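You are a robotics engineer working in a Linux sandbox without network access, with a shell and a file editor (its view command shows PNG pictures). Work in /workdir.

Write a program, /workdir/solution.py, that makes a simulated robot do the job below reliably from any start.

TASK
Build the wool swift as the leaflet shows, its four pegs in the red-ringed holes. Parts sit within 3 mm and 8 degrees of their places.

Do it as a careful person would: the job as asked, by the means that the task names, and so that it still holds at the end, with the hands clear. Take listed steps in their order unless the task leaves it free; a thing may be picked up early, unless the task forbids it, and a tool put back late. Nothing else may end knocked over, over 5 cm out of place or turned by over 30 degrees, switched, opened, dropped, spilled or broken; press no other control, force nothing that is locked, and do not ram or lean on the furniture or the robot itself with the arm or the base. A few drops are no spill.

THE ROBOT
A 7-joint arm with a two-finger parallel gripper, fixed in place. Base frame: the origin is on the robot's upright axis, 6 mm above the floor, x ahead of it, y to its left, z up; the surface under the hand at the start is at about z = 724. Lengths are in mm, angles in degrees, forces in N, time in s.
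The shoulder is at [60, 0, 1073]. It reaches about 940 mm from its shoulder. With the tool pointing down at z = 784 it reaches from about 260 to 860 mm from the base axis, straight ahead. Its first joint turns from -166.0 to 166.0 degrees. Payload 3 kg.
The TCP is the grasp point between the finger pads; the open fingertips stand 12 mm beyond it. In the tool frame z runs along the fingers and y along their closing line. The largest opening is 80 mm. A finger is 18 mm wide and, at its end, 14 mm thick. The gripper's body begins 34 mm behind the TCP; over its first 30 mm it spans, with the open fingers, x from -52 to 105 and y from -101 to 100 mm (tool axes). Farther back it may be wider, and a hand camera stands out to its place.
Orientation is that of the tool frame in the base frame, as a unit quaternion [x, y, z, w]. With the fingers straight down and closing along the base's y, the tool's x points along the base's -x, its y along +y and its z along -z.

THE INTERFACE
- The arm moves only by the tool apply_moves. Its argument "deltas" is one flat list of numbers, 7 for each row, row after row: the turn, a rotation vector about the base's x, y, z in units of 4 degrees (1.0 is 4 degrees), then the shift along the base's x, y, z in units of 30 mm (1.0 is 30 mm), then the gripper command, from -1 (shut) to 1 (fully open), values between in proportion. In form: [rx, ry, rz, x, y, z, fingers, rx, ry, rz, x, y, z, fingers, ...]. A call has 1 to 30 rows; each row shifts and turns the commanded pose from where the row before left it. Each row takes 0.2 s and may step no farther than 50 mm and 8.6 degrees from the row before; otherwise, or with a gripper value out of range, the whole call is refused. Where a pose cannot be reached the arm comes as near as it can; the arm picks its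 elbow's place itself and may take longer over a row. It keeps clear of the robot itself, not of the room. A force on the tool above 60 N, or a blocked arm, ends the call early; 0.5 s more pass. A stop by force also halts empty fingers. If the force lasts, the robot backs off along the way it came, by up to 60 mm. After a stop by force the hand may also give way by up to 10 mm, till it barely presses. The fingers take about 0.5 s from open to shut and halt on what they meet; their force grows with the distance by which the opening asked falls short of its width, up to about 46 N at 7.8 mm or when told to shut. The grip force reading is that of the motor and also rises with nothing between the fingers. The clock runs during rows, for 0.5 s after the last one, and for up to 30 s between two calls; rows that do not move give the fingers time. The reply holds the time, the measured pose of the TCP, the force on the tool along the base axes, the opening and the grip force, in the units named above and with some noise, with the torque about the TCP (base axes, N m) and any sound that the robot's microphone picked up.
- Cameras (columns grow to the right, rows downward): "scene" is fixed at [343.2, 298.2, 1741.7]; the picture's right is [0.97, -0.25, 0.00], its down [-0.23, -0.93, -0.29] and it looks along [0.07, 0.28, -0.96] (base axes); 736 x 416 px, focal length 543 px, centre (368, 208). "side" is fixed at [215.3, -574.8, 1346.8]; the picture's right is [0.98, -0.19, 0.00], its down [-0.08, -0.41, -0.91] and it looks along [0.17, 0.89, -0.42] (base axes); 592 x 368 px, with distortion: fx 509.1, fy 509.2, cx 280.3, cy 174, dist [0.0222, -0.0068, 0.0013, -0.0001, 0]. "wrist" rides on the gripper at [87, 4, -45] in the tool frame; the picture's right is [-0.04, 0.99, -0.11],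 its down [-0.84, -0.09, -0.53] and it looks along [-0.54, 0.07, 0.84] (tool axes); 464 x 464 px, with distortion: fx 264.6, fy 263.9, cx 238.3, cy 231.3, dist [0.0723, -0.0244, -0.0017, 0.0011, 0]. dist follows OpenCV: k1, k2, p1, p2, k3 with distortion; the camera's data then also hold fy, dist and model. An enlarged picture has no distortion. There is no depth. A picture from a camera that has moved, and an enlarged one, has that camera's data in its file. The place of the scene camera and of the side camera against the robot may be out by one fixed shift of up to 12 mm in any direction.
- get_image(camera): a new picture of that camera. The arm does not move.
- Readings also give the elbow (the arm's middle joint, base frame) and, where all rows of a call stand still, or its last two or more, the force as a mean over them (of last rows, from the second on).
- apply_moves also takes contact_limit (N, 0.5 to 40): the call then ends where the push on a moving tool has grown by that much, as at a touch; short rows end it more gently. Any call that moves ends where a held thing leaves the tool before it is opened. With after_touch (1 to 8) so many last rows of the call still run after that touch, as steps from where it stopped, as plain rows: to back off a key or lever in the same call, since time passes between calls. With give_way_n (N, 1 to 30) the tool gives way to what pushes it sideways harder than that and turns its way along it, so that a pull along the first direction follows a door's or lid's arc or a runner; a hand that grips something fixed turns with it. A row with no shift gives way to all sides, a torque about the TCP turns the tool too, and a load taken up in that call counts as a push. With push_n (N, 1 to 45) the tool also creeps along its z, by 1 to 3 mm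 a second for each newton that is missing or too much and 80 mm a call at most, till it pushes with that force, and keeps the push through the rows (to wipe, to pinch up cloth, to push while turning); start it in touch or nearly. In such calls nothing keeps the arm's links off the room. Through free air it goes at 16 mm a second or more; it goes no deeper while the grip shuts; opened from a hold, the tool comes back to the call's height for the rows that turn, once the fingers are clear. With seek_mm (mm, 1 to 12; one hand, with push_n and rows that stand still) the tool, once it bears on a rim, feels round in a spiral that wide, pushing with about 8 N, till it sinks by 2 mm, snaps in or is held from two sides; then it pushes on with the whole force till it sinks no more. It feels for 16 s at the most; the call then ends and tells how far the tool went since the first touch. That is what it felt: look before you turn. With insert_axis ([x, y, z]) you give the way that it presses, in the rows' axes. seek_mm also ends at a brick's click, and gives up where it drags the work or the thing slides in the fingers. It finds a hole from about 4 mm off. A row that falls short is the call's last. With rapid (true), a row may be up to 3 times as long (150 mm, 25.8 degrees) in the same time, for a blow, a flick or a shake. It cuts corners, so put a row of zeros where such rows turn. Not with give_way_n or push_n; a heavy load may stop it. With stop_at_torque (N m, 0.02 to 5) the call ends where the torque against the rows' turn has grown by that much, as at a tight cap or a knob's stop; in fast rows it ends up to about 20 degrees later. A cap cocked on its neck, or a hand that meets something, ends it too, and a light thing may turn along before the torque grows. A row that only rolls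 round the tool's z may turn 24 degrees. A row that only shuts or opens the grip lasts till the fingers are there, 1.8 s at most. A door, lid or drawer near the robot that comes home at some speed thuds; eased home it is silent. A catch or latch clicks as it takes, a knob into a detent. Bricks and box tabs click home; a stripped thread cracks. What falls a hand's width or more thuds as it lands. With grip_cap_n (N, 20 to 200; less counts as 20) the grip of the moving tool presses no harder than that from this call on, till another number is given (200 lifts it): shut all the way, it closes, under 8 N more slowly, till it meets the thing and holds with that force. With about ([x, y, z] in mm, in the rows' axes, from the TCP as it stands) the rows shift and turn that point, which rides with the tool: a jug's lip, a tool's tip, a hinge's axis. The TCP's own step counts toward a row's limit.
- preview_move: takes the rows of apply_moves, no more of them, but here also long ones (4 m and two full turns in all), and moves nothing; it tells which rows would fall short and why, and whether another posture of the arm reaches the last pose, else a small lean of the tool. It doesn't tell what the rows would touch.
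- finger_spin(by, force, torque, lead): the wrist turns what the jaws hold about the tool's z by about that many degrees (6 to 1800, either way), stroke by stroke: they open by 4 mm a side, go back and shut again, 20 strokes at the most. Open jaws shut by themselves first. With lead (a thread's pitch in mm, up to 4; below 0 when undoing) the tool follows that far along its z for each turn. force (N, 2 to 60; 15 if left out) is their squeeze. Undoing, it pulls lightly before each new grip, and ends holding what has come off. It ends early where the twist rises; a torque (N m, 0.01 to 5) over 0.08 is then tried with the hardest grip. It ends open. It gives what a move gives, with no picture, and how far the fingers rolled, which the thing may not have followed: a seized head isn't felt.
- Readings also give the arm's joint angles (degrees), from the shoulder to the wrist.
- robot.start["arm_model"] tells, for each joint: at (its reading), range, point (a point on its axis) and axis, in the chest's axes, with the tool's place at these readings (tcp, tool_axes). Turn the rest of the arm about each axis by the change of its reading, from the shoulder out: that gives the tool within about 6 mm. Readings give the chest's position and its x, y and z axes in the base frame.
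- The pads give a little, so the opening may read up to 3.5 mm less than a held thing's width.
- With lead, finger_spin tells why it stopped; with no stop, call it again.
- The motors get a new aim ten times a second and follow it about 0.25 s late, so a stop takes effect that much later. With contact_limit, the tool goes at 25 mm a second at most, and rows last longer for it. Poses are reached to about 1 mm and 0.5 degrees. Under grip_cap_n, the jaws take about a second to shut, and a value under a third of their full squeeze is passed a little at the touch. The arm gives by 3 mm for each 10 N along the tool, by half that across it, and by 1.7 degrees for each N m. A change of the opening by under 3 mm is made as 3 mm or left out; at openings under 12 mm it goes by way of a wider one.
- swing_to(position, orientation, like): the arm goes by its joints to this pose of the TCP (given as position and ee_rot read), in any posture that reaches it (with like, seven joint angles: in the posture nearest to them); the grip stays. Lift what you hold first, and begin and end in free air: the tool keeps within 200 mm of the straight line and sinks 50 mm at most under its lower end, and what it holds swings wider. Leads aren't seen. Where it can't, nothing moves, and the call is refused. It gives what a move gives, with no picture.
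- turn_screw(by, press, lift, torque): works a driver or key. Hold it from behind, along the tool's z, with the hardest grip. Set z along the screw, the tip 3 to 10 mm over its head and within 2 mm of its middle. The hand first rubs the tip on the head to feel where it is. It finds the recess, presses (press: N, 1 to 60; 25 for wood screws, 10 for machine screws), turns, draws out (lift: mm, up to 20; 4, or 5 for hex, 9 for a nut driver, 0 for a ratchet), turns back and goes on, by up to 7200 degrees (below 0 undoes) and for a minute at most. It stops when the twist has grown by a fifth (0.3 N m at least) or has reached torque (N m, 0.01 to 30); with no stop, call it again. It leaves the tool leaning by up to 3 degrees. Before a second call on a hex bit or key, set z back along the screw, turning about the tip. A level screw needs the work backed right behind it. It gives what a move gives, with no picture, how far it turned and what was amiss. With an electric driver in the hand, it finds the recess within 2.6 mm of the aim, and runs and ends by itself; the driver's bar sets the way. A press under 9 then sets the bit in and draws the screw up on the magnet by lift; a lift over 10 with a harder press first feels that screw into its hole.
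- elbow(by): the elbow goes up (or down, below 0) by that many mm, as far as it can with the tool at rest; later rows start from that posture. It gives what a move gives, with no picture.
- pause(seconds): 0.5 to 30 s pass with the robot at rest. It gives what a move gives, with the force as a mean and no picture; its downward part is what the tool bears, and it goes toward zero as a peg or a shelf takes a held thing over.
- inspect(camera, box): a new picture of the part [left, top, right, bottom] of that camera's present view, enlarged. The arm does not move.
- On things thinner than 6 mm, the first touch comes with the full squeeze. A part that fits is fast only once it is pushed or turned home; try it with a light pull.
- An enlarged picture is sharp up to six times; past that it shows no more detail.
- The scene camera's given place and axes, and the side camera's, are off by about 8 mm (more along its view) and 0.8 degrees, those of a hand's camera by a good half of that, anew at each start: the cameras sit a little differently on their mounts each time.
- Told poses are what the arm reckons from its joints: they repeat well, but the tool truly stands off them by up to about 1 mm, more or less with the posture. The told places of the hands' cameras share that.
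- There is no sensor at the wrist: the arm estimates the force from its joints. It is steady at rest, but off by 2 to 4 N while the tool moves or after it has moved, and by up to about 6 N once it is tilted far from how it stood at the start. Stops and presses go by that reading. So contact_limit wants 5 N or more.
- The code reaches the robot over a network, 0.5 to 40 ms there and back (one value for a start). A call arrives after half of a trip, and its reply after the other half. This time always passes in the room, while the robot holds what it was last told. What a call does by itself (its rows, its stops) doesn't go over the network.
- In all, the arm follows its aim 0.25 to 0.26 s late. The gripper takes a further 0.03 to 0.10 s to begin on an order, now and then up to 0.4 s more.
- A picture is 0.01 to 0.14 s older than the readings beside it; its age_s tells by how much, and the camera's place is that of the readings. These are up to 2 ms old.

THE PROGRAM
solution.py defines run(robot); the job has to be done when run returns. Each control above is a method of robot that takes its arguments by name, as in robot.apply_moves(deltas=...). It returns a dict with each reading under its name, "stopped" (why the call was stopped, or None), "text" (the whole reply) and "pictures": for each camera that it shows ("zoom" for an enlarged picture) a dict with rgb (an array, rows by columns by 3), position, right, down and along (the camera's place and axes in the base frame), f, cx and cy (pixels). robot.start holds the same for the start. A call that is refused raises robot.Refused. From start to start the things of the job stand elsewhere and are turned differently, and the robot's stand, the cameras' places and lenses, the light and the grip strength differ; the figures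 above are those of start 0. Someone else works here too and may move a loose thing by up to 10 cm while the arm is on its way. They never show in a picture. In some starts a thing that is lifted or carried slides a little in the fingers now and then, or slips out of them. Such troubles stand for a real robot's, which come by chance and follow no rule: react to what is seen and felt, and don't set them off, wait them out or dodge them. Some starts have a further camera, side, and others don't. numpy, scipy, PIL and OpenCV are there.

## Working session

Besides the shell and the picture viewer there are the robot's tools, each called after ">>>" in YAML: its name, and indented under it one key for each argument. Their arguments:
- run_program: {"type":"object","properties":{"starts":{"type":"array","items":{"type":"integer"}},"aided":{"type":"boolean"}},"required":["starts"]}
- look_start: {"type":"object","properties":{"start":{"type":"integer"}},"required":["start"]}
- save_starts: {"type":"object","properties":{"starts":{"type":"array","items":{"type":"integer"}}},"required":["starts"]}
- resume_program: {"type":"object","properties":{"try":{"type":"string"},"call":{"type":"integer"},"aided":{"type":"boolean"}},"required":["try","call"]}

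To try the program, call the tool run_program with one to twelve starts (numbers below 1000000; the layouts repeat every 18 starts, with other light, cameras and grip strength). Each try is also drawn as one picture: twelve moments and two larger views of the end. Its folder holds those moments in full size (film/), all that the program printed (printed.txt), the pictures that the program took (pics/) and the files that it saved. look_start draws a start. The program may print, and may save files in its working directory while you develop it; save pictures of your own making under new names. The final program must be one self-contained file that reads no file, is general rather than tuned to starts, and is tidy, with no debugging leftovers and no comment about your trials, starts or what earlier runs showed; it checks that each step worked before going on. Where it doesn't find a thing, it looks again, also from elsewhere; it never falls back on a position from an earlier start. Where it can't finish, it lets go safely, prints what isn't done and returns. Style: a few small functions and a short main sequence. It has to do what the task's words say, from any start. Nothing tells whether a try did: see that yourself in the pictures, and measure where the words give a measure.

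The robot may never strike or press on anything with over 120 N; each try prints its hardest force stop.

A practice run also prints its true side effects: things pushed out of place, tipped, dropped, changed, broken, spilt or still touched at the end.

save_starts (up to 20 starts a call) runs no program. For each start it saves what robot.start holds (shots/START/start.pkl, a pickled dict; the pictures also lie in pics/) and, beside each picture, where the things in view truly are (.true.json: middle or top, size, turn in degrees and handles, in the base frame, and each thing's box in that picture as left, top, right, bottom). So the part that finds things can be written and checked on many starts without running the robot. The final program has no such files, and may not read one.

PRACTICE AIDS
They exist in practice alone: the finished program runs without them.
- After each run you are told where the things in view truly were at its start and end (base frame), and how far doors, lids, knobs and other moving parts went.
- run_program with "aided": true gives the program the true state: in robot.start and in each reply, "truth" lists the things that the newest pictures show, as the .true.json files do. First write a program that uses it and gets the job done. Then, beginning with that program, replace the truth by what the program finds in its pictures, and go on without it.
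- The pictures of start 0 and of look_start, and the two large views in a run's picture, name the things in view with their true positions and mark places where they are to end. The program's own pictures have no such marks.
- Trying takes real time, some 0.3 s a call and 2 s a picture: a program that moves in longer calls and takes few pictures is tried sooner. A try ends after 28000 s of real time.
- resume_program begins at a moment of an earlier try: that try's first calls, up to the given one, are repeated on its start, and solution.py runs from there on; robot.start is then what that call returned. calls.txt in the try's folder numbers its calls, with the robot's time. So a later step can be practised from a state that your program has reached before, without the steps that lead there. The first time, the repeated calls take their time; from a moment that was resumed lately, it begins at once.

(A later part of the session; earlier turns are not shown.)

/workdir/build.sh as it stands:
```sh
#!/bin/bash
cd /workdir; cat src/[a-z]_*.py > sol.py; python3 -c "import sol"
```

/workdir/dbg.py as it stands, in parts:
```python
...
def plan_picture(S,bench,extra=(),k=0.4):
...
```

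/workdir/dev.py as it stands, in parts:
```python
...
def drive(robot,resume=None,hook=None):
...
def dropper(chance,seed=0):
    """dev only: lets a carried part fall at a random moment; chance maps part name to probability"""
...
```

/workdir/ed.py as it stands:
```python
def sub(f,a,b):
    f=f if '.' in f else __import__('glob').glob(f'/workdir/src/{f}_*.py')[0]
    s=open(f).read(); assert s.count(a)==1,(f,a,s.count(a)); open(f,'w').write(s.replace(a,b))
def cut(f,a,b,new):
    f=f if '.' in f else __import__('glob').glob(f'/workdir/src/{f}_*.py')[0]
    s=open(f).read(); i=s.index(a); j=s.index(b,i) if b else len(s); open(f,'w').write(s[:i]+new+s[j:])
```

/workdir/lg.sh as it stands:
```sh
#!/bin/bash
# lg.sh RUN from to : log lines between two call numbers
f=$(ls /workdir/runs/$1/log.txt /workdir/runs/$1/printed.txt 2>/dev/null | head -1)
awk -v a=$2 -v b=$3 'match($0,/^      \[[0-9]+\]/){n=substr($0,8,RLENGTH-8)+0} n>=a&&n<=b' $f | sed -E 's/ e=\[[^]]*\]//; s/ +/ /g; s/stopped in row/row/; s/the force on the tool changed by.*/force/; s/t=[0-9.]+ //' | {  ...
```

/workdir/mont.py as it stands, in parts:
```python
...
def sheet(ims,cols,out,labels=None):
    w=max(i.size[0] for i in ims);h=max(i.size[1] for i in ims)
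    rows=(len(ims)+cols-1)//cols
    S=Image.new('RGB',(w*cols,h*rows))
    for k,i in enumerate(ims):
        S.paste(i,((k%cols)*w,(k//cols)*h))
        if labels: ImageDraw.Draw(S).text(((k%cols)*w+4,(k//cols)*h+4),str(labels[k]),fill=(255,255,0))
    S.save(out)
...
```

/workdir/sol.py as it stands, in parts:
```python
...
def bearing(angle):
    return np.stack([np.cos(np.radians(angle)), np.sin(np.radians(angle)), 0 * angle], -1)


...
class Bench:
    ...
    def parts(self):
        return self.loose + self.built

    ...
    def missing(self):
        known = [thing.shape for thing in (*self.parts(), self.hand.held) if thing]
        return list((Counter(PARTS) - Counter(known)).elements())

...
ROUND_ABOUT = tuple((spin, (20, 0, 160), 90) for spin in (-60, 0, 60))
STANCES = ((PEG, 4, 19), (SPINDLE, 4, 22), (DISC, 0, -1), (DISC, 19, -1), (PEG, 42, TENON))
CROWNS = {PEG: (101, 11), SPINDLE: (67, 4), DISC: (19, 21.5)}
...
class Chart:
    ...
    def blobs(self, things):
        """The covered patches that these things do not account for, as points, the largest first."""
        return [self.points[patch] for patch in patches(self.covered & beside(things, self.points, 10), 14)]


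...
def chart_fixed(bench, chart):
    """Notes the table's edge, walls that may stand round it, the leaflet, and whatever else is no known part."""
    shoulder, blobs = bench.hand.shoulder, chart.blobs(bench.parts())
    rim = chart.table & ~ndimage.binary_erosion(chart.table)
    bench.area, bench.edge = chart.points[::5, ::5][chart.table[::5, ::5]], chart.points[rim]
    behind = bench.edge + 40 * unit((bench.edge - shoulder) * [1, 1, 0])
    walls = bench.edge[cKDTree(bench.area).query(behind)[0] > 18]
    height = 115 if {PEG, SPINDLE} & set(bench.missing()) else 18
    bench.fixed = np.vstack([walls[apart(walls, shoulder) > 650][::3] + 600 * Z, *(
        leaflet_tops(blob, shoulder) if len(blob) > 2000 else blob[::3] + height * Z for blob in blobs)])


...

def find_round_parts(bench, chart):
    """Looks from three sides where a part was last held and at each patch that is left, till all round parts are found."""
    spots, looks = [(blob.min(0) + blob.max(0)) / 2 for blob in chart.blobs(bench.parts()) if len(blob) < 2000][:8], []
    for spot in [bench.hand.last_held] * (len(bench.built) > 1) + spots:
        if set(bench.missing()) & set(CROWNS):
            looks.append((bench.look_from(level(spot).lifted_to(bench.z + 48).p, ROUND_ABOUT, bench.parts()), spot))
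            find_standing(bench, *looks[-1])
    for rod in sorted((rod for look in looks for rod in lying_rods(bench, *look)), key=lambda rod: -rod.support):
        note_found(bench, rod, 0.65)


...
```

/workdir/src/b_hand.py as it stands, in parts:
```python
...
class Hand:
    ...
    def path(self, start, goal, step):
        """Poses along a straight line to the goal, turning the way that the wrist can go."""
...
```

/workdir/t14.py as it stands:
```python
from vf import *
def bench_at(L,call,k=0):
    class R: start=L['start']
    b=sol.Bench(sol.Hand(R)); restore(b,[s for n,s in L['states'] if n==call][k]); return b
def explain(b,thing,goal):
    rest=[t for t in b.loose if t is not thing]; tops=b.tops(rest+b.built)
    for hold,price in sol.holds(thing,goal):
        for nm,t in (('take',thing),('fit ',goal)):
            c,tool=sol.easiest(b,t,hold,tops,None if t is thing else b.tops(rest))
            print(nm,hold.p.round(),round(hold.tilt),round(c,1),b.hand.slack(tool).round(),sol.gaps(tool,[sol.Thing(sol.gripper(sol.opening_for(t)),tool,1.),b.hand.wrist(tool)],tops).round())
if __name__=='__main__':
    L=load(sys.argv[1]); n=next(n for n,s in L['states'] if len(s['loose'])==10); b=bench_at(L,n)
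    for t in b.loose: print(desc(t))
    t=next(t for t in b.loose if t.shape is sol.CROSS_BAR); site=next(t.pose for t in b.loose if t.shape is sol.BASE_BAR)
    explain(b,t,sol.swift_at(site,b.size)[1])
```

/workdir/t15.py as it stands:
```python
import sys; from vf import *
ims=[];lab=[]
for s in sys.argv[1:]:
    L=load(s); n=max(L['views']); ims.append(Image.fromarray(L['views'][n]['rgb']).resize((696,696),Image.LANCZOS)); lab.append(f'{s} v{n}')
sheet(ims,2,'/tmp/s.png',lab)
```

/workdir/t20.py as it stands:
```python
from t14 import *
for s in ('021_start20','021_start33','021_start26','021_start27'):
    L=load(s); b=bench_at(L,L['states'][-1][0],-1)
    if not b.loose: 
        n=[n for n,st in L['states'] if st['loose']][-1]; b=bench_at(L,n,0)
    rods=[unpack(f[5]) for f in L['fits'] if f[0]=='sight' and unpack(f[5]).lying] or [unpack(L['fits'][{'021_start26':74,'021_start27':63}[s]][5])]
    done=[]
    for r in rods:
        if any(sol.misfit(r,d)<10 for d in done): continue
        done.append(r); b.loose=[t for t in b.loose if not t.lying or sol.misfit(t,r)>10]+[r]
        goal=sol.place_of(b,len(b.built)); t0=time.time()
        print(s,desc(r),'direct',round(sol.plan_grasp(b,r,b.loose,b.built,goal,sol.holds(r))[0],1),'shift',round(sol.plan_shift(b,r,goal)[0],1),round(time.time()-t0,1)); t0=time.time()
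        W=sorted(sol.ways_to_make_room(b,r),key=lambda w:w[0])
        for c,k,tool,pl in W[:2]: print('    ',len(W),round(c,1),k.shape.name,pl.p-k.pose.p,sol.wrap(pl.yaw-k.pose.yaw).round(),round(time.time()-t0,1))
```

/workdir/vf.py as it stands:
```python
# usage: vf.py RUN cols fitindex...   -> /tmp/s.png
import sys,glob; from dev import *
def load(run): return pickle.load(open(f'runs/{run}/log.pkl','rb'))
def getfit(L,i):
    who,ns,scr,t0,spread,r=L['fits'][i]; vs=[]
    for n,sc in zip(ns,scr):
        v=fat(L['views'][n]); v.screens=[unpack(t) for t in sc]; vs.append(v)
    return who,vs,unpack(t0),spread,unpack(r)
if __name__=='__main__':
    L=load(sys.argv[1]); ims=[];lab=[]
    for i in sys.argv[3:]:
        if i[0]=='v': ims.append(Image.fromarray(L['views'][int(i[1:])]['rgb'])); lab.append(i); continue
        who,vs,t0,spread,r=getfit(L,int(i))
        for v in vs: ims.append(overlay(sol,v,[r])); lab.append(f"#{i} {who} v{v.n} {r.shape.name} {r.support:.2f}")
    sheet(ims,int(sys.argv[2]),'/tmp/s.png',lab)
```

```bash
cd /workdir && awk '/DROP/{f=1} f' runs/021_start33/log.txt | grep -E 'sight|Setback|== call' | cut -c1-150; cat > t21.py <<'E'
from t14 import *
L=load(sys.argv[1]); ims=[];lab=[]
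for k in map(int,sys.argv[2:]):
    n,st=L['states'][k]; b=bench_at(L,n,-1); ims.append(plan_picture(sol,b)); lab.append(n)
print([n for n,_ in L['states']])
sheet(ims,2,'/tmp/s.png',lab)
E
python3 t21.py 021_start33 7 10
```

```text
Setback with the peg: the peg slipped out of the fingers
== call 234: step 6 peg
Setback with the peg: the arm did not get to [ 392.  678. 1055.] (None)
== call 235: step 6 peg
   fit#130 sight [274] peg p=[588.66 377.92 729.07] yaw=0.0 tilt=0.0 sup=0.97 d=[ 0.03 -0.4   0.02] [0. 0. 0.]
Setback with the peg: there is no room to take and fit the peg
== call 274: step 6 peg
   fit#172 sight [315] peg p=[587.98 378.2  729.02] yaw=0.0 tilt=0.0 sup=0.98 d=[-0.73 -0.22  0.01] [0. 0. 0.]
Setback with the peg: there is no room to take and fit the peg
== call 315: step 6 peg
   fit#222 sight [363] peg p=[588.6  378.34 729.08] yaw=0.0 tilt=0.0 sup=0.99 d=[ 0.11 -0.01  0.03] [0. 0. 0.]
Setback with the peg: there is no room to take and fit the peg
[0, 74, 96, 121, 148, 174, 199, 223, 234, 235, 274, 315, 364]
```

View /tmp/s.png

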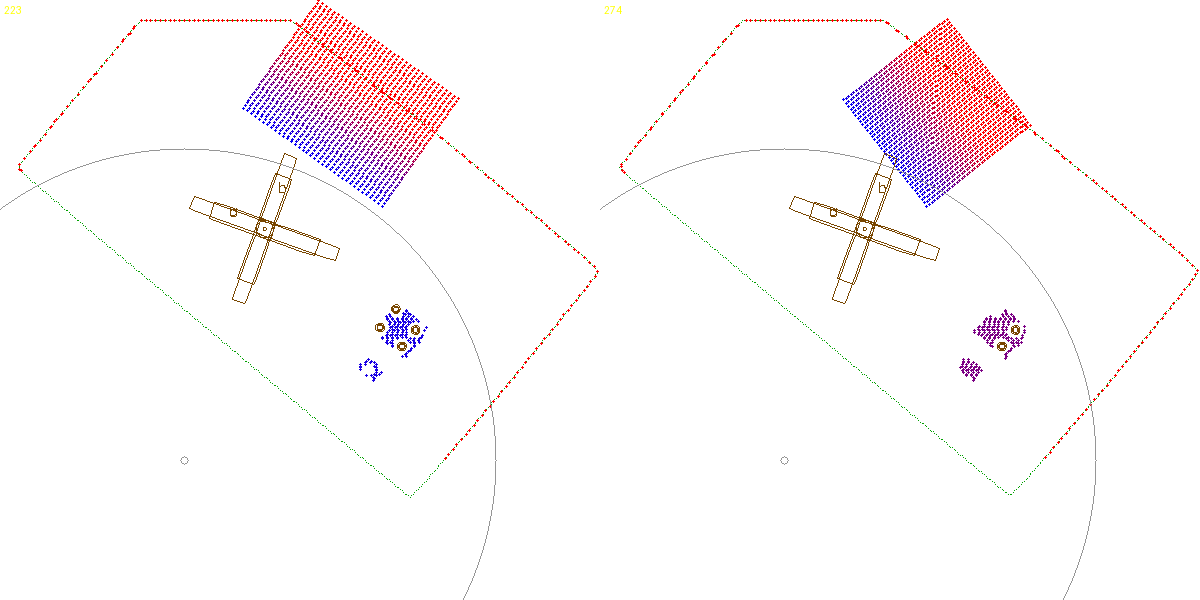

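```bash
cd /workdir && cat > /tmp/e.py <<'E'
import sys; sys.path.insert(0,'/workdir')
from ed import *
sub('d','''whatever else is no known part."""
''','''whatever else is no known part."""
    if bench.site:
        return
''')
cut('d','def find_round_parts',"        if set(bench.missing()) & set(CROWNS)",'''def find_round_parts(bench, spots):
    """Looks at each spot from three sides, till all round parts are found."""
    looks = []
    for spot in spots:
''')
sub('d','''    find_round_parts(bench, chart)
''','''    find_round_parts(bench, [(blob.min(0) + blob.max(0)) / 2 for blob in chart.blobs(bench.parts()) if len(blob) < 2000][:8])
    for offset in () if bench.hand.last_held is None else SEARCH:
        find_round_parts(bench, [bench.hand.last_held + offset])
''')
sub('d','''STANCES =''','''SEARCH = np.vstack([np.zeros(3), 130 * bearing(np.arange(0.0, 360, 60))])
STANCES =''')
sub('t20.py',"    rods=","    b.fixed=L['states'][2][1]['fixed']\n    rods=")
sub('t20.py',"{'021_start26':74,","{'021_start33':next((i for i,f in enumerate(L['fits']) if f[0]=='lying_rods' and f[5][5]>.6),0),'021_start26':74,")
E
python3 /tmp/e.py && ./build.sh && python3 t20.py
```

```text
021_start20 peg p=[349.38 311.23 735.06] yaw=-22.5 tilt=87.9 sup=0.88 direct 208.8 shift 206.8 1.3
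     29 0.9 upper arm [-17.32  10.     0.  ] 30.0 1.2
     29 0.9 upper arm [-10.    17.32   0.  ] 30.0 1.2
021_start33 lower arm p=[396.89 472.44 724.53] yaw=29.3 tilt=0.0 sup=0.89 direct 102.0 shift 1.3 3.4
     60 0.9 upper arm [-10.    17.32   0.  ] 30.0 1.7
     60 1.0 upper arm [-20.   0.   0.] -30.0 1.7
021_start26 spindle p=[318.69 533.08 736.87] yaw=-81.4 tilt=90.0 sup=0.48 direct 308.8 shift 2.5 1.3
     4 1.1 cross bar [-51.96  30.     0.  ] -30.0 0.2
     4 1.3 cross bar [-30.    51.96   0.  ] -30.0 0.2
021_start27 spindle p=[660.4    0.97 739.33] yaw=-161.4 tilt=90.0 sup=0.49 direct 308.0 shift 0.5 0.5
     29 0.4 cross bar [-20.   0.   0.] 0.0 1.1
     29 0.4 cross bar [-10.   -17.32   0.  ] 0.0 1.1
```

```bash
cd /workdir && cat > inj.py <<'E'
import sys; sys.path.insert(0,'/workdir')
from dev import *
def run(robot):
    sol.TRIES_PER_STEP=7
    drive(robot,hook=dropper({'spindle':0.7,'peg':0.4}))
E
cp inj.py solution.py
```

```text
(no output)
```

>>> run_program:
  starts: [0,1,2,3,4,5,6,7,8,9,10,11]

```text
start 0: the program ran to its end; ended at 1649 s after 1002 calls; force stops 0; side effects: none; picture: runs/023_start0/film.png
truly, at the start (base frame, mm): swift base bar middle [377.0, 530.0, 734.0], turned 121.0 degrees; swift cross bar middle [354.0, 363.0, 734.0], turned 135.0 degrees; steel spindle middle [632.0, 271.0, 762.0], turned -40.0 degrees; swift spacer disc middle [553.0, 228.0, 734.0], turned -149.0 degrees; swift arm middle [284.0, 745.0, 733.0], turned 49.0 degrees; swift arm middle [188.0, 817.0, 733.0], turned 56.0 degrees; swift peg middle [663.0, 369.0, 782.0], turned -44.0 degrees; swift peg middle [700.0, 333.0, 782.0], turned -44.0 degrees; swift peg middle [700.0, 408.0, 782.0], turned -44.0 degrees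; swift peg middle [737.0, 372.0, 782.0], turned -44.0 degrees
truly, at the end (base frame, mm): swift base bar middle [377.0, 530.0, 734.0], turned 121.0 degrees; swift cross bar middle [377.0, 530.0, 734.0], turned 31.0 degrees; steel spindle middle [377.0, 530.0, 761.0], turned 155.0 degrees; swift spacer disc middle [378.0, 529.0, 754.0], turned -117.0 degrees; swift arm middle [378.0, 530.0, 772.0], turned -59.0 degrees; swift arm middle [377.0, 530.0, 772.0], turned -149.0 degrees; swift peg middle [307.0, 648.0, 819.0], turned 2.0 degrees; swift peg middle [383.0, 571.0, 791.0], turned 65.0 degrees; swift peg middle [449.0, 412.0, 819.0], turned 47.0 degrees; swift peg middle [259.0, 459.0, 819.0], turned 2.0 degrees
built 9 misfit 0.7 | 104:spindle slipped | 224:arm did not get to [369. 515. 812.] (None) | 229:arm did not get to [313. 545. 840.] (None) | 417:peg slipped | 542:peg slipped | 615:not found: peg | 692:not found: peg | 769:not found: peg | 844:not found: peg | 921:not found: peg | 998:not found: peg

start 1: the program ran to its end; ended at 600 s after 407 calls; force stops 0; side effects: none; picture: runs/023_start1/film.png
truly, at the start (base frame, mm): 
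truly, at the end (base frame, mm): swift base bar middle [352.0, 508.0, 739.0], turned -52.0 degrees; swift cross bar middle [352.0, 509.0, 739.0], turned -142.0 degrees; steel spindle middle [352.0, 509.0, 766.0], turned 0.0 degrees; swift spacer disc middle [352.0, 509.0, 759.0], turned -48.0 degrees; swift arm middle [352.0, 508.0, 777.0], turned -53.0 degrees; swift arm middle [353.0, 508.0, 777.0], turned -142.0 degrees; swift peg middle [243.0, 424.0, 824.0], turned 80.0 degrees; swift peg middle [462.0, 593.0, 824.0], turned -36.0 degrees; swift peg middle [436.0, 399.0, 824.0], turned -25.0 degrees; swift peg middle [268.0, 618.0, 824.0], turned -41.0 degrees
built 10 misfit 1.5 | 118:spindle slipped | 344:peg slipped

start 2: the program ran to its end; ended at 758 s after 487 calls; force stops 0; side effects: none; picture: runs/023_start2/film.png
truly, at the start (base frame, mm): 
truly, at the end (base frame, mm): swift base bar middle [433.0, 508.0, 737.0], turned -85.0 degrees; swift cross bar middle [433.0, 508.0, 737.0], turned 5.0 degrees; steel spindle middle [433.0, 508.0, 762.0], turned -118.0 degrees; swift spacer disc middle [433.0, 508.0, 756.0], turned -98.0 degrees; swift arm middle [433.0, 507.0, 774.0], turned 96.0 degrees; swift arm middle [433.0, 507.0, 774.0], turned -173.0 degrees; swift peg middle [448.0, 376.0, 818.0], turned -26.0 degrees; swift peg middle [302.0, 490.0, 818.0], turned -98.0 degrees; swift peg middle [564.0, 524.0, 818.0], turned 35.0 degrees; swift peg middle [419.0, 639.0, 818.0], turned -8.0 degrees
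built 10 misfit 2.1 | 107:spindle slipped | 267:peg slipped | 339:peg slipped

start 3: the program ran to its end; ended at 542 s after 390 calls; force stops 0; side effects: none; picture: runs/023_start3/film.png
truly, at the start (base frame, mm): 
truly, at the end (base frame, mm): swift base bar middle [436.0, 384.0, 734.0], turned -19.0 degrees; swift cross bar middle [436.0, 384.0, 734.0], turned 71.0 degrees; steel spindle middle [436.0, 384.0, 761.0], turned -8.0 degrees; swift spacer disc middle [435.0, 384.0, 754.0], turned -169.0 degrees; swift arm middle [435.0, 384.0, 773.0], turned -20.0 degrees; swift arm middle [435.0, 384.0, 773.0], turned 70.0 degrees; swift peg middle [388.0, 253.0, 820.0], turned 47.0 degrees; swift peg middle [482.0, 516.0, 820.0], turned 2.0 degrees; swift peg middle [304.0, 431.0, 820.0], turned -66.0 degrees; swift peg middle [567.0, 338.0, 820.0], turned -28.0 degrees
built 10 misfit 1.3 | 108:spindle slipped | 203:lower arm slipped

start 4: the program ran to its end; ended at 892 s after 522 calls; force stops 0; side effects: none; picture: runs/023_start4/film.png
truly, at the start (base frame, mm): swift base bar middle [306.0, 540.0, 733.0], turned 109.0 degrees; swift cross bar middle [491.0, 625.0, 733.0], turned -67.0 degrees; steel spindle middle [592.0, 242.0, 760.0], turned -46.0 degrees; swift spacer disc middle [569.0, 380.0, 733.0], turned -140.0 degrees; swift arm middle [260.0, 757.0, 732.0], turned 53.0 degrees; swift arm middle [105.0, 786.0, 732.0], turned 42.0 degrees; swift peg middle [635.0, 352.0, 781.0], turned -27.0 degrees; swift peg middle [678.0, 290.0, 781.0], turned -46.0 degrees; swift peg middle [665.0, 380.0, 781.0], turned -54.0 degrees; swift peg middle [717.0, 328.0, 781.0], turned -46.0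 degrees
truly, at the end (base frame, mm): swift base bar middle [306.0, 540.0, 733.0], turned 109.0 degrees; swift cross bar middle [306.0, 540.0, 733.0], turned 19.0 degrees; steel spindle middle [334.0, 557.0, 747.0], turned -100.0 degrees; swift spacer disc middle [569.0, 380.0, 733.0], turned -140.0 degrees; swift arm middle [260.0, 757.0, 732.0], turned 53.0 degrees; swift arm middle [105.0, 786.0, 732.0], turned 42.0 degrees; swift peg middle [635.0, 352.0, 781.0], turned -27.0 degrees; swift peg middle [678.0, 290.0, 781.0], turned -46.0 degrees; swift peg middle [665.0, 380.0, 781.0], turned -54.0 degrees; swift peg middle [717.0, 328.0, 781.0], turned -46.0 degrees
built 2 misfit 0.5 | 111:spindle slipped | 177:not found: spindle | 241:not found: spindle | 306:not found: spindle | 388:not found: spindle | 453:not found: spindle | 518:not found: spindle

start 5: the program ran to its end; ended at 599 s after 397 calls; force stops 0; side effects: none; picture: runs/023_start5/film.png
truly, at the start (base frame, mm): swift base bar middle [799.0, -63.0, 746.0], turned 46.0 degrees; swift cross bar middle [717.0, 365.0, 746.0], turned 171.0 degrees; steel spindle middle [568.0, -340.0, 773.0], turned -95.0 degrees; swift spacer disc middle [729.0, -471.0, 746.0], turned -41.0 degrees; swift arm middle [708.0, 264.0, 745.0], turned 7.0 degrees; swift arm middle [481.0, -272.0, 745.0], turned 82.0 degrees; swift peg middle [666.0, -323.0, 793.0], turned -95.0 degrees; swift peg middle [662.0, -373.0, 793.0], turned -95.0 degrees; swift peg middle [719.0, -327.0, 793.0], turned -95.0 degrees; swift peg middle [715.0, -377.0, 793.0], turned -95.0 degrees
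truly, at the end (base frame, mm): swift base bar middle [641.0, 0.0, 746.0], turned -10.0 degrees; swift cross bar middle [641.0, 0.0, 746.0], turned 80.0 degrees; steel spindle middle [641.0, 0.0, 772.0], turned 96.0 degrees; swift spacer disc middle [641.0, 0.0, 765.0], turned -130.0 degrees; swift arm middle [640.0, 0.0, 783.0], turned -9.0 degrees; swift arm middle [641.0, 1.0, 783.0], turned 81.0 degrees; swift peg middle [619.0, -133.0, 829.0], turned 1.0 degrees; swift peg middle [661.0, 134.0, 829.0], turned -44.0 degrees; swift peg middle [774.0, -22.0, 829.0], turned -74.0 degrees; swift peg middle [507.0, 23.0, 829.0], turned -120.0 degrees
built 10 misfit 0.7 | 133:spindle slipped

start 6: the program ran to its end; ended at 553 s after 335 calls; force stops 0; side effects: none; picture: runs/023_start6/film.png
truly, at the start (base frame, mm): 
truly, at the end (base frame, mm): 
built 2 misfit 0.4 | 110:spindle slipped | 143:spindle is not where it was | 176:spindle is not where it was | 209:spindle is not where it was | 264:spindle is not where it was | 298:spindle is not where it was | 331:spindle is not where it was

start 7: the program ran to its end; ended at 652 s after 388 calls; force stops 0; side effects: none; picture: runs/023_start7/film.png
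truly, at the start (base frame, mm): swift base bar middle [369.0, 482.0, 742.0], turned -145.0 degrees; swift cross bar middle [526.0, 295.0, 742.0], turned 59.0 degrees; steel spindle middle [582.0, 178.0, 768.0], turned -51.0 degrees; swift spacer disc middle [595.0, 36.0, 742.0], turned -72.0 degrees; swift arm middle [303.0, 694.0, 741.0], turned 33.0 degrees; swift arm middle [181.0, 757.0, 741.0], turned 44.0 degrees; swift peg middle [642.0, 257.0, 787.0], turned -51.0 degrees; swift peg middle [673.0, 220.0, 787.0], turned -51.0 degrees; swift peg middle [682.0, 290.0, 787.0], turned -51.0 degrees; swift peg middle [713.0, 252.0, 787.0], turned -51.0 degrees
truly, at the end (base frame, mm): swift base bar middle [369.0, 482.0, 742.0], turned -145.0 degrees; swift cross bar middle [369.0, 482.0, 742.0], turned 125.0 degrees; steel spindle middle [580.0, 365.0, 736.0], turned -112.0 degrees; swift spacer disc middle [595.0, 36.0, 742.0], turned -72.0 degrees; swift arm middle [304.0, 724.0, 741.0], turned 33.0 degrees; swift arm middle [181.0, 757.0, 741.0], turned 44.0 degrees; swift peg middle [642.0, 257.0, 787.0], turned -51.0 degrees; swift peg middle [673.0, 220.0, 787.0], turned -51.0 degrees; swift peg middle [682.0, 290.0, 787.0], turned -51.0 degrees; swift peg middle [713.0, 252.0, 787.0], turned -51.0 degrees
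built 2 misfit 0.3 | 112:spindle slipped | 231:spindle is not where it was | 367:arm did not get to [306. 496. 844.] (None) | 371:arm did not get to [306. 496. 843.] (None) | 375:arm did not get to [306. 496. 843.] (None)

start 8: the program ran to its end; ended at 946 s after 553 calls; force stops 0; side effects: none; picture: runs/023_start8/film.png
truly, at the start (base frame, mm): 
truly, at the end (base frame, mm): 
built 2 misfit 0.8 | 132:spindle slipped | 198:not found: spindle | 262:not found: spindle | 326:not found: spindle | 408:not found: spindle | 479:not found: spindle | 549:not found: spindle

start 9: the program ran to its end; ended at 834 s after 535 calls; force stops 0; side effects: none; picture: runs/023_start9/film.png
truly, at the start (base frame, mm): 
truly, at the end (base frame, mm): swift base bar middle [580.0, -1.0, 744.0], turned -40.0 degrees; swift cross bar middle [580.0, -1.0, 744.0], turned -130.0 degrees; steel spindle middle [580.0, -1.0, 771.0], turned 129.0 degrees; swift spacer disc middle [580.0, -1.0, 764.0], turned 35.0 degrees; swift arm middle [580.0, -1.0, 783.0], turned -40.0 degrees; swift arm middle [580.0, -1.0, 783.0], turned -130.0 degrees; swift peg middle [668.0, 104.0, 829.0], turned -28.0 degrees; swift peg middle [492.0, -106.0, 829.0], turned -74.0 degrees; swift peg middle [684.0, -89.0, 829.0], turned -91.0 degrees; swift peg middle [475.0, 88.0, 829.0], turned -92.0 degrees
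built 10 misfit 0.7 | 83:fingers missed base bar | 155:spindle slipped | 317:peg slipped | 399:peg slipped | 473:peg slipped

start 10: the program ran to its end; ended at 528 s after 362 calls; force stops 0; side effects: none; picture: runs/023_start10/film.png
truly, at the start (base frame, mm): 
truly, at the end (base frame, mm): swift base bar middle [259.0, 521.0, 744.0], turned 59.0 degrees; swift cross bar middle [259.0, 521.0, 744.0], turned 149.0 degrees; steel spindle middle [258.0, 521.0, 772.0], turned 3.0 degrees; swift spacer disc middle [258.0, 521.0, 765.0], turned 178.0 degrees; swift arm middle [258.0, 521.0, 784.0], turned -121.0 degrees; swift arm middle [257.0, 521.0, 784.0], turned -31.0 degrees; swift peg middle [331.0, 643.0, 832.0], turned 29.0 degrees; swift peg middle [184.0, 399.0, 832.0], turned -11.0 degrees; swift peg middle [379.0, 447.0, 832.0], turned -20.0 degrees; swift peg middle [135.0, 594.0, 832.0], turned -65.0 degrees
built 10 misfit 0.9 | 220:peg slipped

start 11: the program ran to its end; ended at 683 s after 457 calls; force stops 0; side effects: none; picture: runs/023_start11/film.png
truly, at the start (base frame, mm): 
truly, at the end (base frame, mm): swift base bar middle [411.0, 368.0, 737.0], turned -91.0 degrees; swift cross bar middle [411.0, 368.0, 737.0], turned 179.0 degrees; steel spindle middle [411.0, 367.0, 764.0], turned 168.0 degrees; swift spacer disc middle [412.0, 367.0, 757.0], turned -73.0 degrees; swift arm middle [411.0, 368.0, 777.0], turned 90.0 degrees; swift arm middle [411.0, 367.0, 777.0], turned 180.0 degrees; swift peg middle [267.0, 367.0, 825.0], turned 63.0 degrees; swift peg middle [554.0, 367.0, 825.0], turned -26.0 degrees; swift peg middle [411.0, 511.0, 826.0], turned 34.0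 degrees; swift peg middle [411.0, 224.0, 826.0], turned -23.0 degrees
built 10 misfit 1.1 | 141:spindle slipped | 244:spacer disc is not where it was
```

```bash
cd /workdir; python3 t15.py 023_start0 023_start4 023_start6 023_start8; grep -E 'lying_rods|sight' runs/023_start6/log.txt | sed -n 3,12p | cut -c1-160; ./lg.sh 023_start7 355 371 j | cut -c1-200; ./lg.sh 023_start0 215 232 j
```

```text
   fit#58 lying_rods [131, 133, 135] spindle p=[666.49 286.9  741.49] yaw=-171.4 tilt=90.0 sup=0.71 d=[-0.03 -1.58 -1.05] [-1.14  0.    0.  ]
   fit#59 lying_rods [131, 133, 135] spindle p=[613.91 244.79 741.49] yaw=8.6 tilt=90.0 sup=0.71 d=[-0.02  0.18  1.06] [-1.33 -0.    0.  ]
   fit#64 lying_rods [137, 139, 141] spindle p=[438.26 508.14 741.45] yaw=-73.9 tilt=90.0 sup=0.86 d=[ 0.01 -3.2  -0.03] [0.55 0.   0.  ]
   fit#65 lying_rods [137, 139, 141] spindle p=[485.86 460.34 741.44] yaw=106.1 tilt=90.0 sup=0.87 d=[ 0.03  3.34 -0.07] [-0.03  0.    0.  ]
   fit#66 sight [143] spindle p=[485.86 460.34 741.44] yaw=106.1 tilt=90.0 sup=0.00 d=[0. 0. 0.] [0. 0. 0.]
   fit#75 lying_rods [164, 166, 168] spindle p=[667.69 288.08 741.46] yaw=-171.4 tilt=90.0 sup=0.66 d=[ 0.01 -1.52 -0.62] [-1.12 -0.    0.  ]
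   fit#76 lying_rods [164, 166, 168] spindle p=[615.16 245.98 741.45] yaw=8.6 tilt=90.0 sup=0.72 d=[0.01 0.09 0.68] [-1.45  0.    0.  ]
   fit#81 lying_rods [170, 172, 174] spindle p=[438.3  507.76 741.42] yaw=-73.9 tilt=90.0 sup=0.78 d=[ 0.04 -3.44  0.27] [0.43 0.   0.  ]
   fit#82 lying_rods [170, 172, 174] spindle p=[485.91 460.1  741.42] yaw=106.1 tilt=90.0 sup=0.72 d=[ 0.04  3.47 -0.29] [-0.22 -0.    0.  ]
   fit#83 sight [176] spindle p=[438.3  507.76 741.42] yaw=-73.9 tilt=90.0 sup=0.00 d=[0. 0. 0.] [0. 0. 0.]
 [355] apply n=10 p=[750.7, 309.0, 940.6] F=[0.8, -0.7, -2.1] w=80.1 j=[35, 48, -17, 68, 13, 66, -65] 
 fit#196 find_standing [352, 354, 356] spindle p=[710.7 278.06 736.2 ] yaw=0.0 tilsup=0.32 d=[ 0. 0.36 -0. ] [0. 0. 0.]
 fit#197 find_standing [352, 354, 356] spindle p=[711.44 273.13 736.2 ] yaw=0.0 tilsup=0.34 d=[ 1.44 -0.37 -0. ] [0. 0. 0.]
 fit#198 find_standing [352, 354, 356] spindle p=[709.96 280.03 736.2 ] yaw=0.0 tilsup=0.29 d=[ 0.66 -1.17 0. ] [0. 0. 0.]
 fit#199 find_standing [352, 354, 356] spindle p=[700.98 230.88 736.2 ] yaw=0.0 tilsup=0.16 d=[1.48 0.08 0. ] [0. 0. 0.]
 fit#200 lying_rods [334, 336, 338] spindle p=[553.28 375.3 735.92] yaw=-51.4 tilsup=0.60 d=[ 0.02 -1.86 -0.15] [ 1.86 -0. -0. ]
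 fit#201 lying_rods [334, 336, 338] spindle p=[611.84 350.5 735.91] yaw=128.6 tilsup=0.74 d=[0.03 2.37 0.13] [-2.03 0. 0. ]
 fit#202 lying_rods [340, 342, 344] spindle p=[667.94 305.21 735.94] yaw=-171.4 tilsup=0.65 d=[-0. -1.74 2.16] [-1.11 0. 0. ]
 fit#203 lying_rods [340, 342, 344] spindle p=[618.24 265.47 735.93] yaw=8.6 tilsup=0.68 d=[ 0.01 0.46 -2.22] [-1.28 0. -0. ]
 [357] apply n=8 p=[581.7, 361.8, 838.2] F=[1.7, -0.9, 0.2] w=80.1 j=[57, 36, -23, 108, 21, 41, -13] 
 [358] apply n=2 p=[581.9, 361.2, 828.6] F=[0.3, -1.9, 0.1] w=80.1 j=[56, 37, -23, 107, 21, 40, -14] 
 fit#204 sight [359] spindle p=[609.76 353.64 735.91] yaw=128.6 tilsup=0.88 d=[ 0. -2.22 3.04] [ 1.81 0. -0. ]
 [360] apply n=2 p=[581.9, 361.2, 828.6] F=[0.2, -1.8, 0.3] w=20.3 j=[56, 37, -23, 107, 21, 40, -14] 
 [361] apply n=24 p=[554.4, 375.1, 782.4] F=[-2.5, -1.0, -1.0] w=20.3 j=[86, 51, -46, 117, -41, 16, -63] 
 [362] apply {'contact_limit': 10} n=10 p=[554.7, 375.2, 747.4] F=[-2.0, -0.2, -2.2] w=20.3 j=[85, 56, -44, 114, -40, 14, -60] 
 [363] apply n=2 p=[554.6, 375.2, 747.5] F=[-2.4, 0.0, -1.9] w=5.9 j=[85, 56, -44, 114, -40, 14, -60] 
 [364] apply {'contact_limit': 20} n=7 p=[554.9, 375.2, 777.1] F=[-2.5, 0.4, -3.2] w=5.9 j=[85, 52, -45, 116, -41, 16, -62] 
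 [365] apply n=21 p=[434.8, 471.7, 843.4] F=[1.2, -0.3, -1.5] w=5.9 j=[7, 42, 34, 132, -36, -22, -15] 
 [367] apply n=7 p=[322.4, 492.2, 844.5] F=[1.3, 0.4, -0.5] w=5.9 j=[17, 38, 40, 144, -4, -33, -34] ['out of reach, approached as far as the arm can: row 6 (row 6: joint 6 at its end (1 is at the shou
Setback with the spindle: the arm did not get to [306. 496. 844.] (None)
== call 367: step 2 spindle
 fit#205 regard_held [368] spindle p=[324.84 503.36 786.92] yaw=79.3 tilsup=0.85 d=[-0.37 -0.42 1.49] [-0.13 -0.01 0. ]
 [369] apply n=6 p=[434.4, 472.3, 843.0] F=[0.8, 0.7, -1.9] w=5.9 j=[1, 44, 43, 134, -18, -21, -35] 
 [371] apply n=7 p=[321.2, 493.7, 844.1] F=[1.4, 0.0, 0.2] w=5.9 j=[15, 39, 43, 144, 0, -32, -37] ['out of reach, approached as far as the arm can: row 6 (row 6: joint 6 at its end (1 is at the should
Setback with the spindle: the arm did not get to [306. 496. 843.] (None)
== call 371: step 2 spindle
 fit#206 regard_held [372] spindle p=[323.44 504.72 786.19] yaw=79.7 tilsup=0.91 d=[ 0.02 -0.03 0. ] [-0.17 0.01 -0. ]
 [215] apply n=2 p=[372.8, 519.3, 814.1] F=[0.9, 1.4, 1.1] w=6.1 j=[21, 46, 36, 133, 1, -32, -39] 
 [216] apply {'contact_limit': 7} n=14 p=[372.9, 519.2, 809.7] F=[0.4, 1.4, 1.7] w=6.1 j=[20, 47, 38, 133, 3, -33, -42] ['out of reach, approached as far as the arm can: row 5 (row 5: joint 6 at its e
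 [217] apply n=3 p=[373.2, 519.1, 815.4] F=[0.1, 0.6, 0.0] w=6.1 j=[20, 46, 38, 133, 3, -32, -42] 
 [218] apply n=2 p=[371.8, 518.7, 814.4] F=[0.9, 0.7, 0.6] w=6.1 j=[20, 46, 38, 133, 3, -33, -41] 
 [219] apply n=2 p=[370.8, 517.8, 814.6] F=[1.3, 0.6, 1.1] w=6.1 j=[20, 46, 37, 134, 2, -33, -40] 
 [220] apply n=2 p=[369.3, 518.3, 814.4] F=[0.8, 0.9, 0.6] w=6.1 j=[20, 46, 37, 134, 1, -33, -40] 
 [221] apply n=2 p=[370.4, 517.9, 814.1] F=[0.3, 0.8, 0.8] w=6.1 j=[20, 46, 37, 134, 1, -32, -40] 
 [222] apply {'contact_limit': 7} n=14 p=[370.5, 517.8, 814.2] F=[0.7, 2.1, 1.0] w=6.1 j=[23, 45, 33, 134, -3, -32, -35] ['out of reach, approached as far as the arm can: row 2 (row 2: joint 6 at its 
 [223] apply n=2 p=[370.5, 517.2, 816.1] F=[0.7, 1.1, 1.5] w=6.1 j=[22, 44, 34, 134, -3, -32, -35] 
 [224] apply n=2 p=[370.5, 517.4, 815.0] F=[0.4, 1.9, 1.6] w=6.1 j=[21, 45, 36, 134, 0, -32, -38] ['out of reach, approached as far as the arm can: row 1 (row 1: joint 6 at its end (1 is at the should
Setback with the spindle: the arm did not get to [369. 515. 812.] (None)
== call 224: step 2 spindle
 fit#76 regard_held [225] spindle p=[373.62 530.95 751.05] yaw=76.8 tilsup=0.87 d=[-0.02 -0.24 0.04] [-0.1 0.01 -0. ]
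 [226] apply n=2 p=[370.1, 516.4, 825.3] F=[2.1, 1.5, 2.2] w=6.1 j=[20, 43, 36, 135, 0, -32, -37] 
 [227] apply n=4 p=[438.9, 512.6, 844.3] F=[0.1, 1.7, 1.3] w=6.1 j=[12, 44, 38, 129, -7, -24, -36] 
 [229] apply n=7 p=[337.9, 538.3, 842.1] F=[0.7, 1.0, 2.0] w=6.1 j=[29, 39, 32, 135, 2, -33, -32] ['out of reach, approached as far as the arm can: row 5 (row 5: joint 6 at its end (1 is at the should
Setback with the spindle: the arm did not get to [313. 545. 840.] (None)
 [230] apply n=22 p=[682.4, 166.8, 819.1] F=[-0.3, 0.4, -1.1] w=6.1 j=[67, 51, -50, 115, -23, 18, -78] 
 [231] apply n=2 p=[681.8, 166.5, 808.1] F=[-0.3, 1.9, -0.7] w=6.1 j=[67, 53, -49, 115, -23, 17, -78] 
 [232] apply n=7 p=[682.4, 167.1, 748.4] F=[-0.2, 1.2, -0.4] w=6.1 j=[64, 61, -46, 111, -20, 14, -76] 
```

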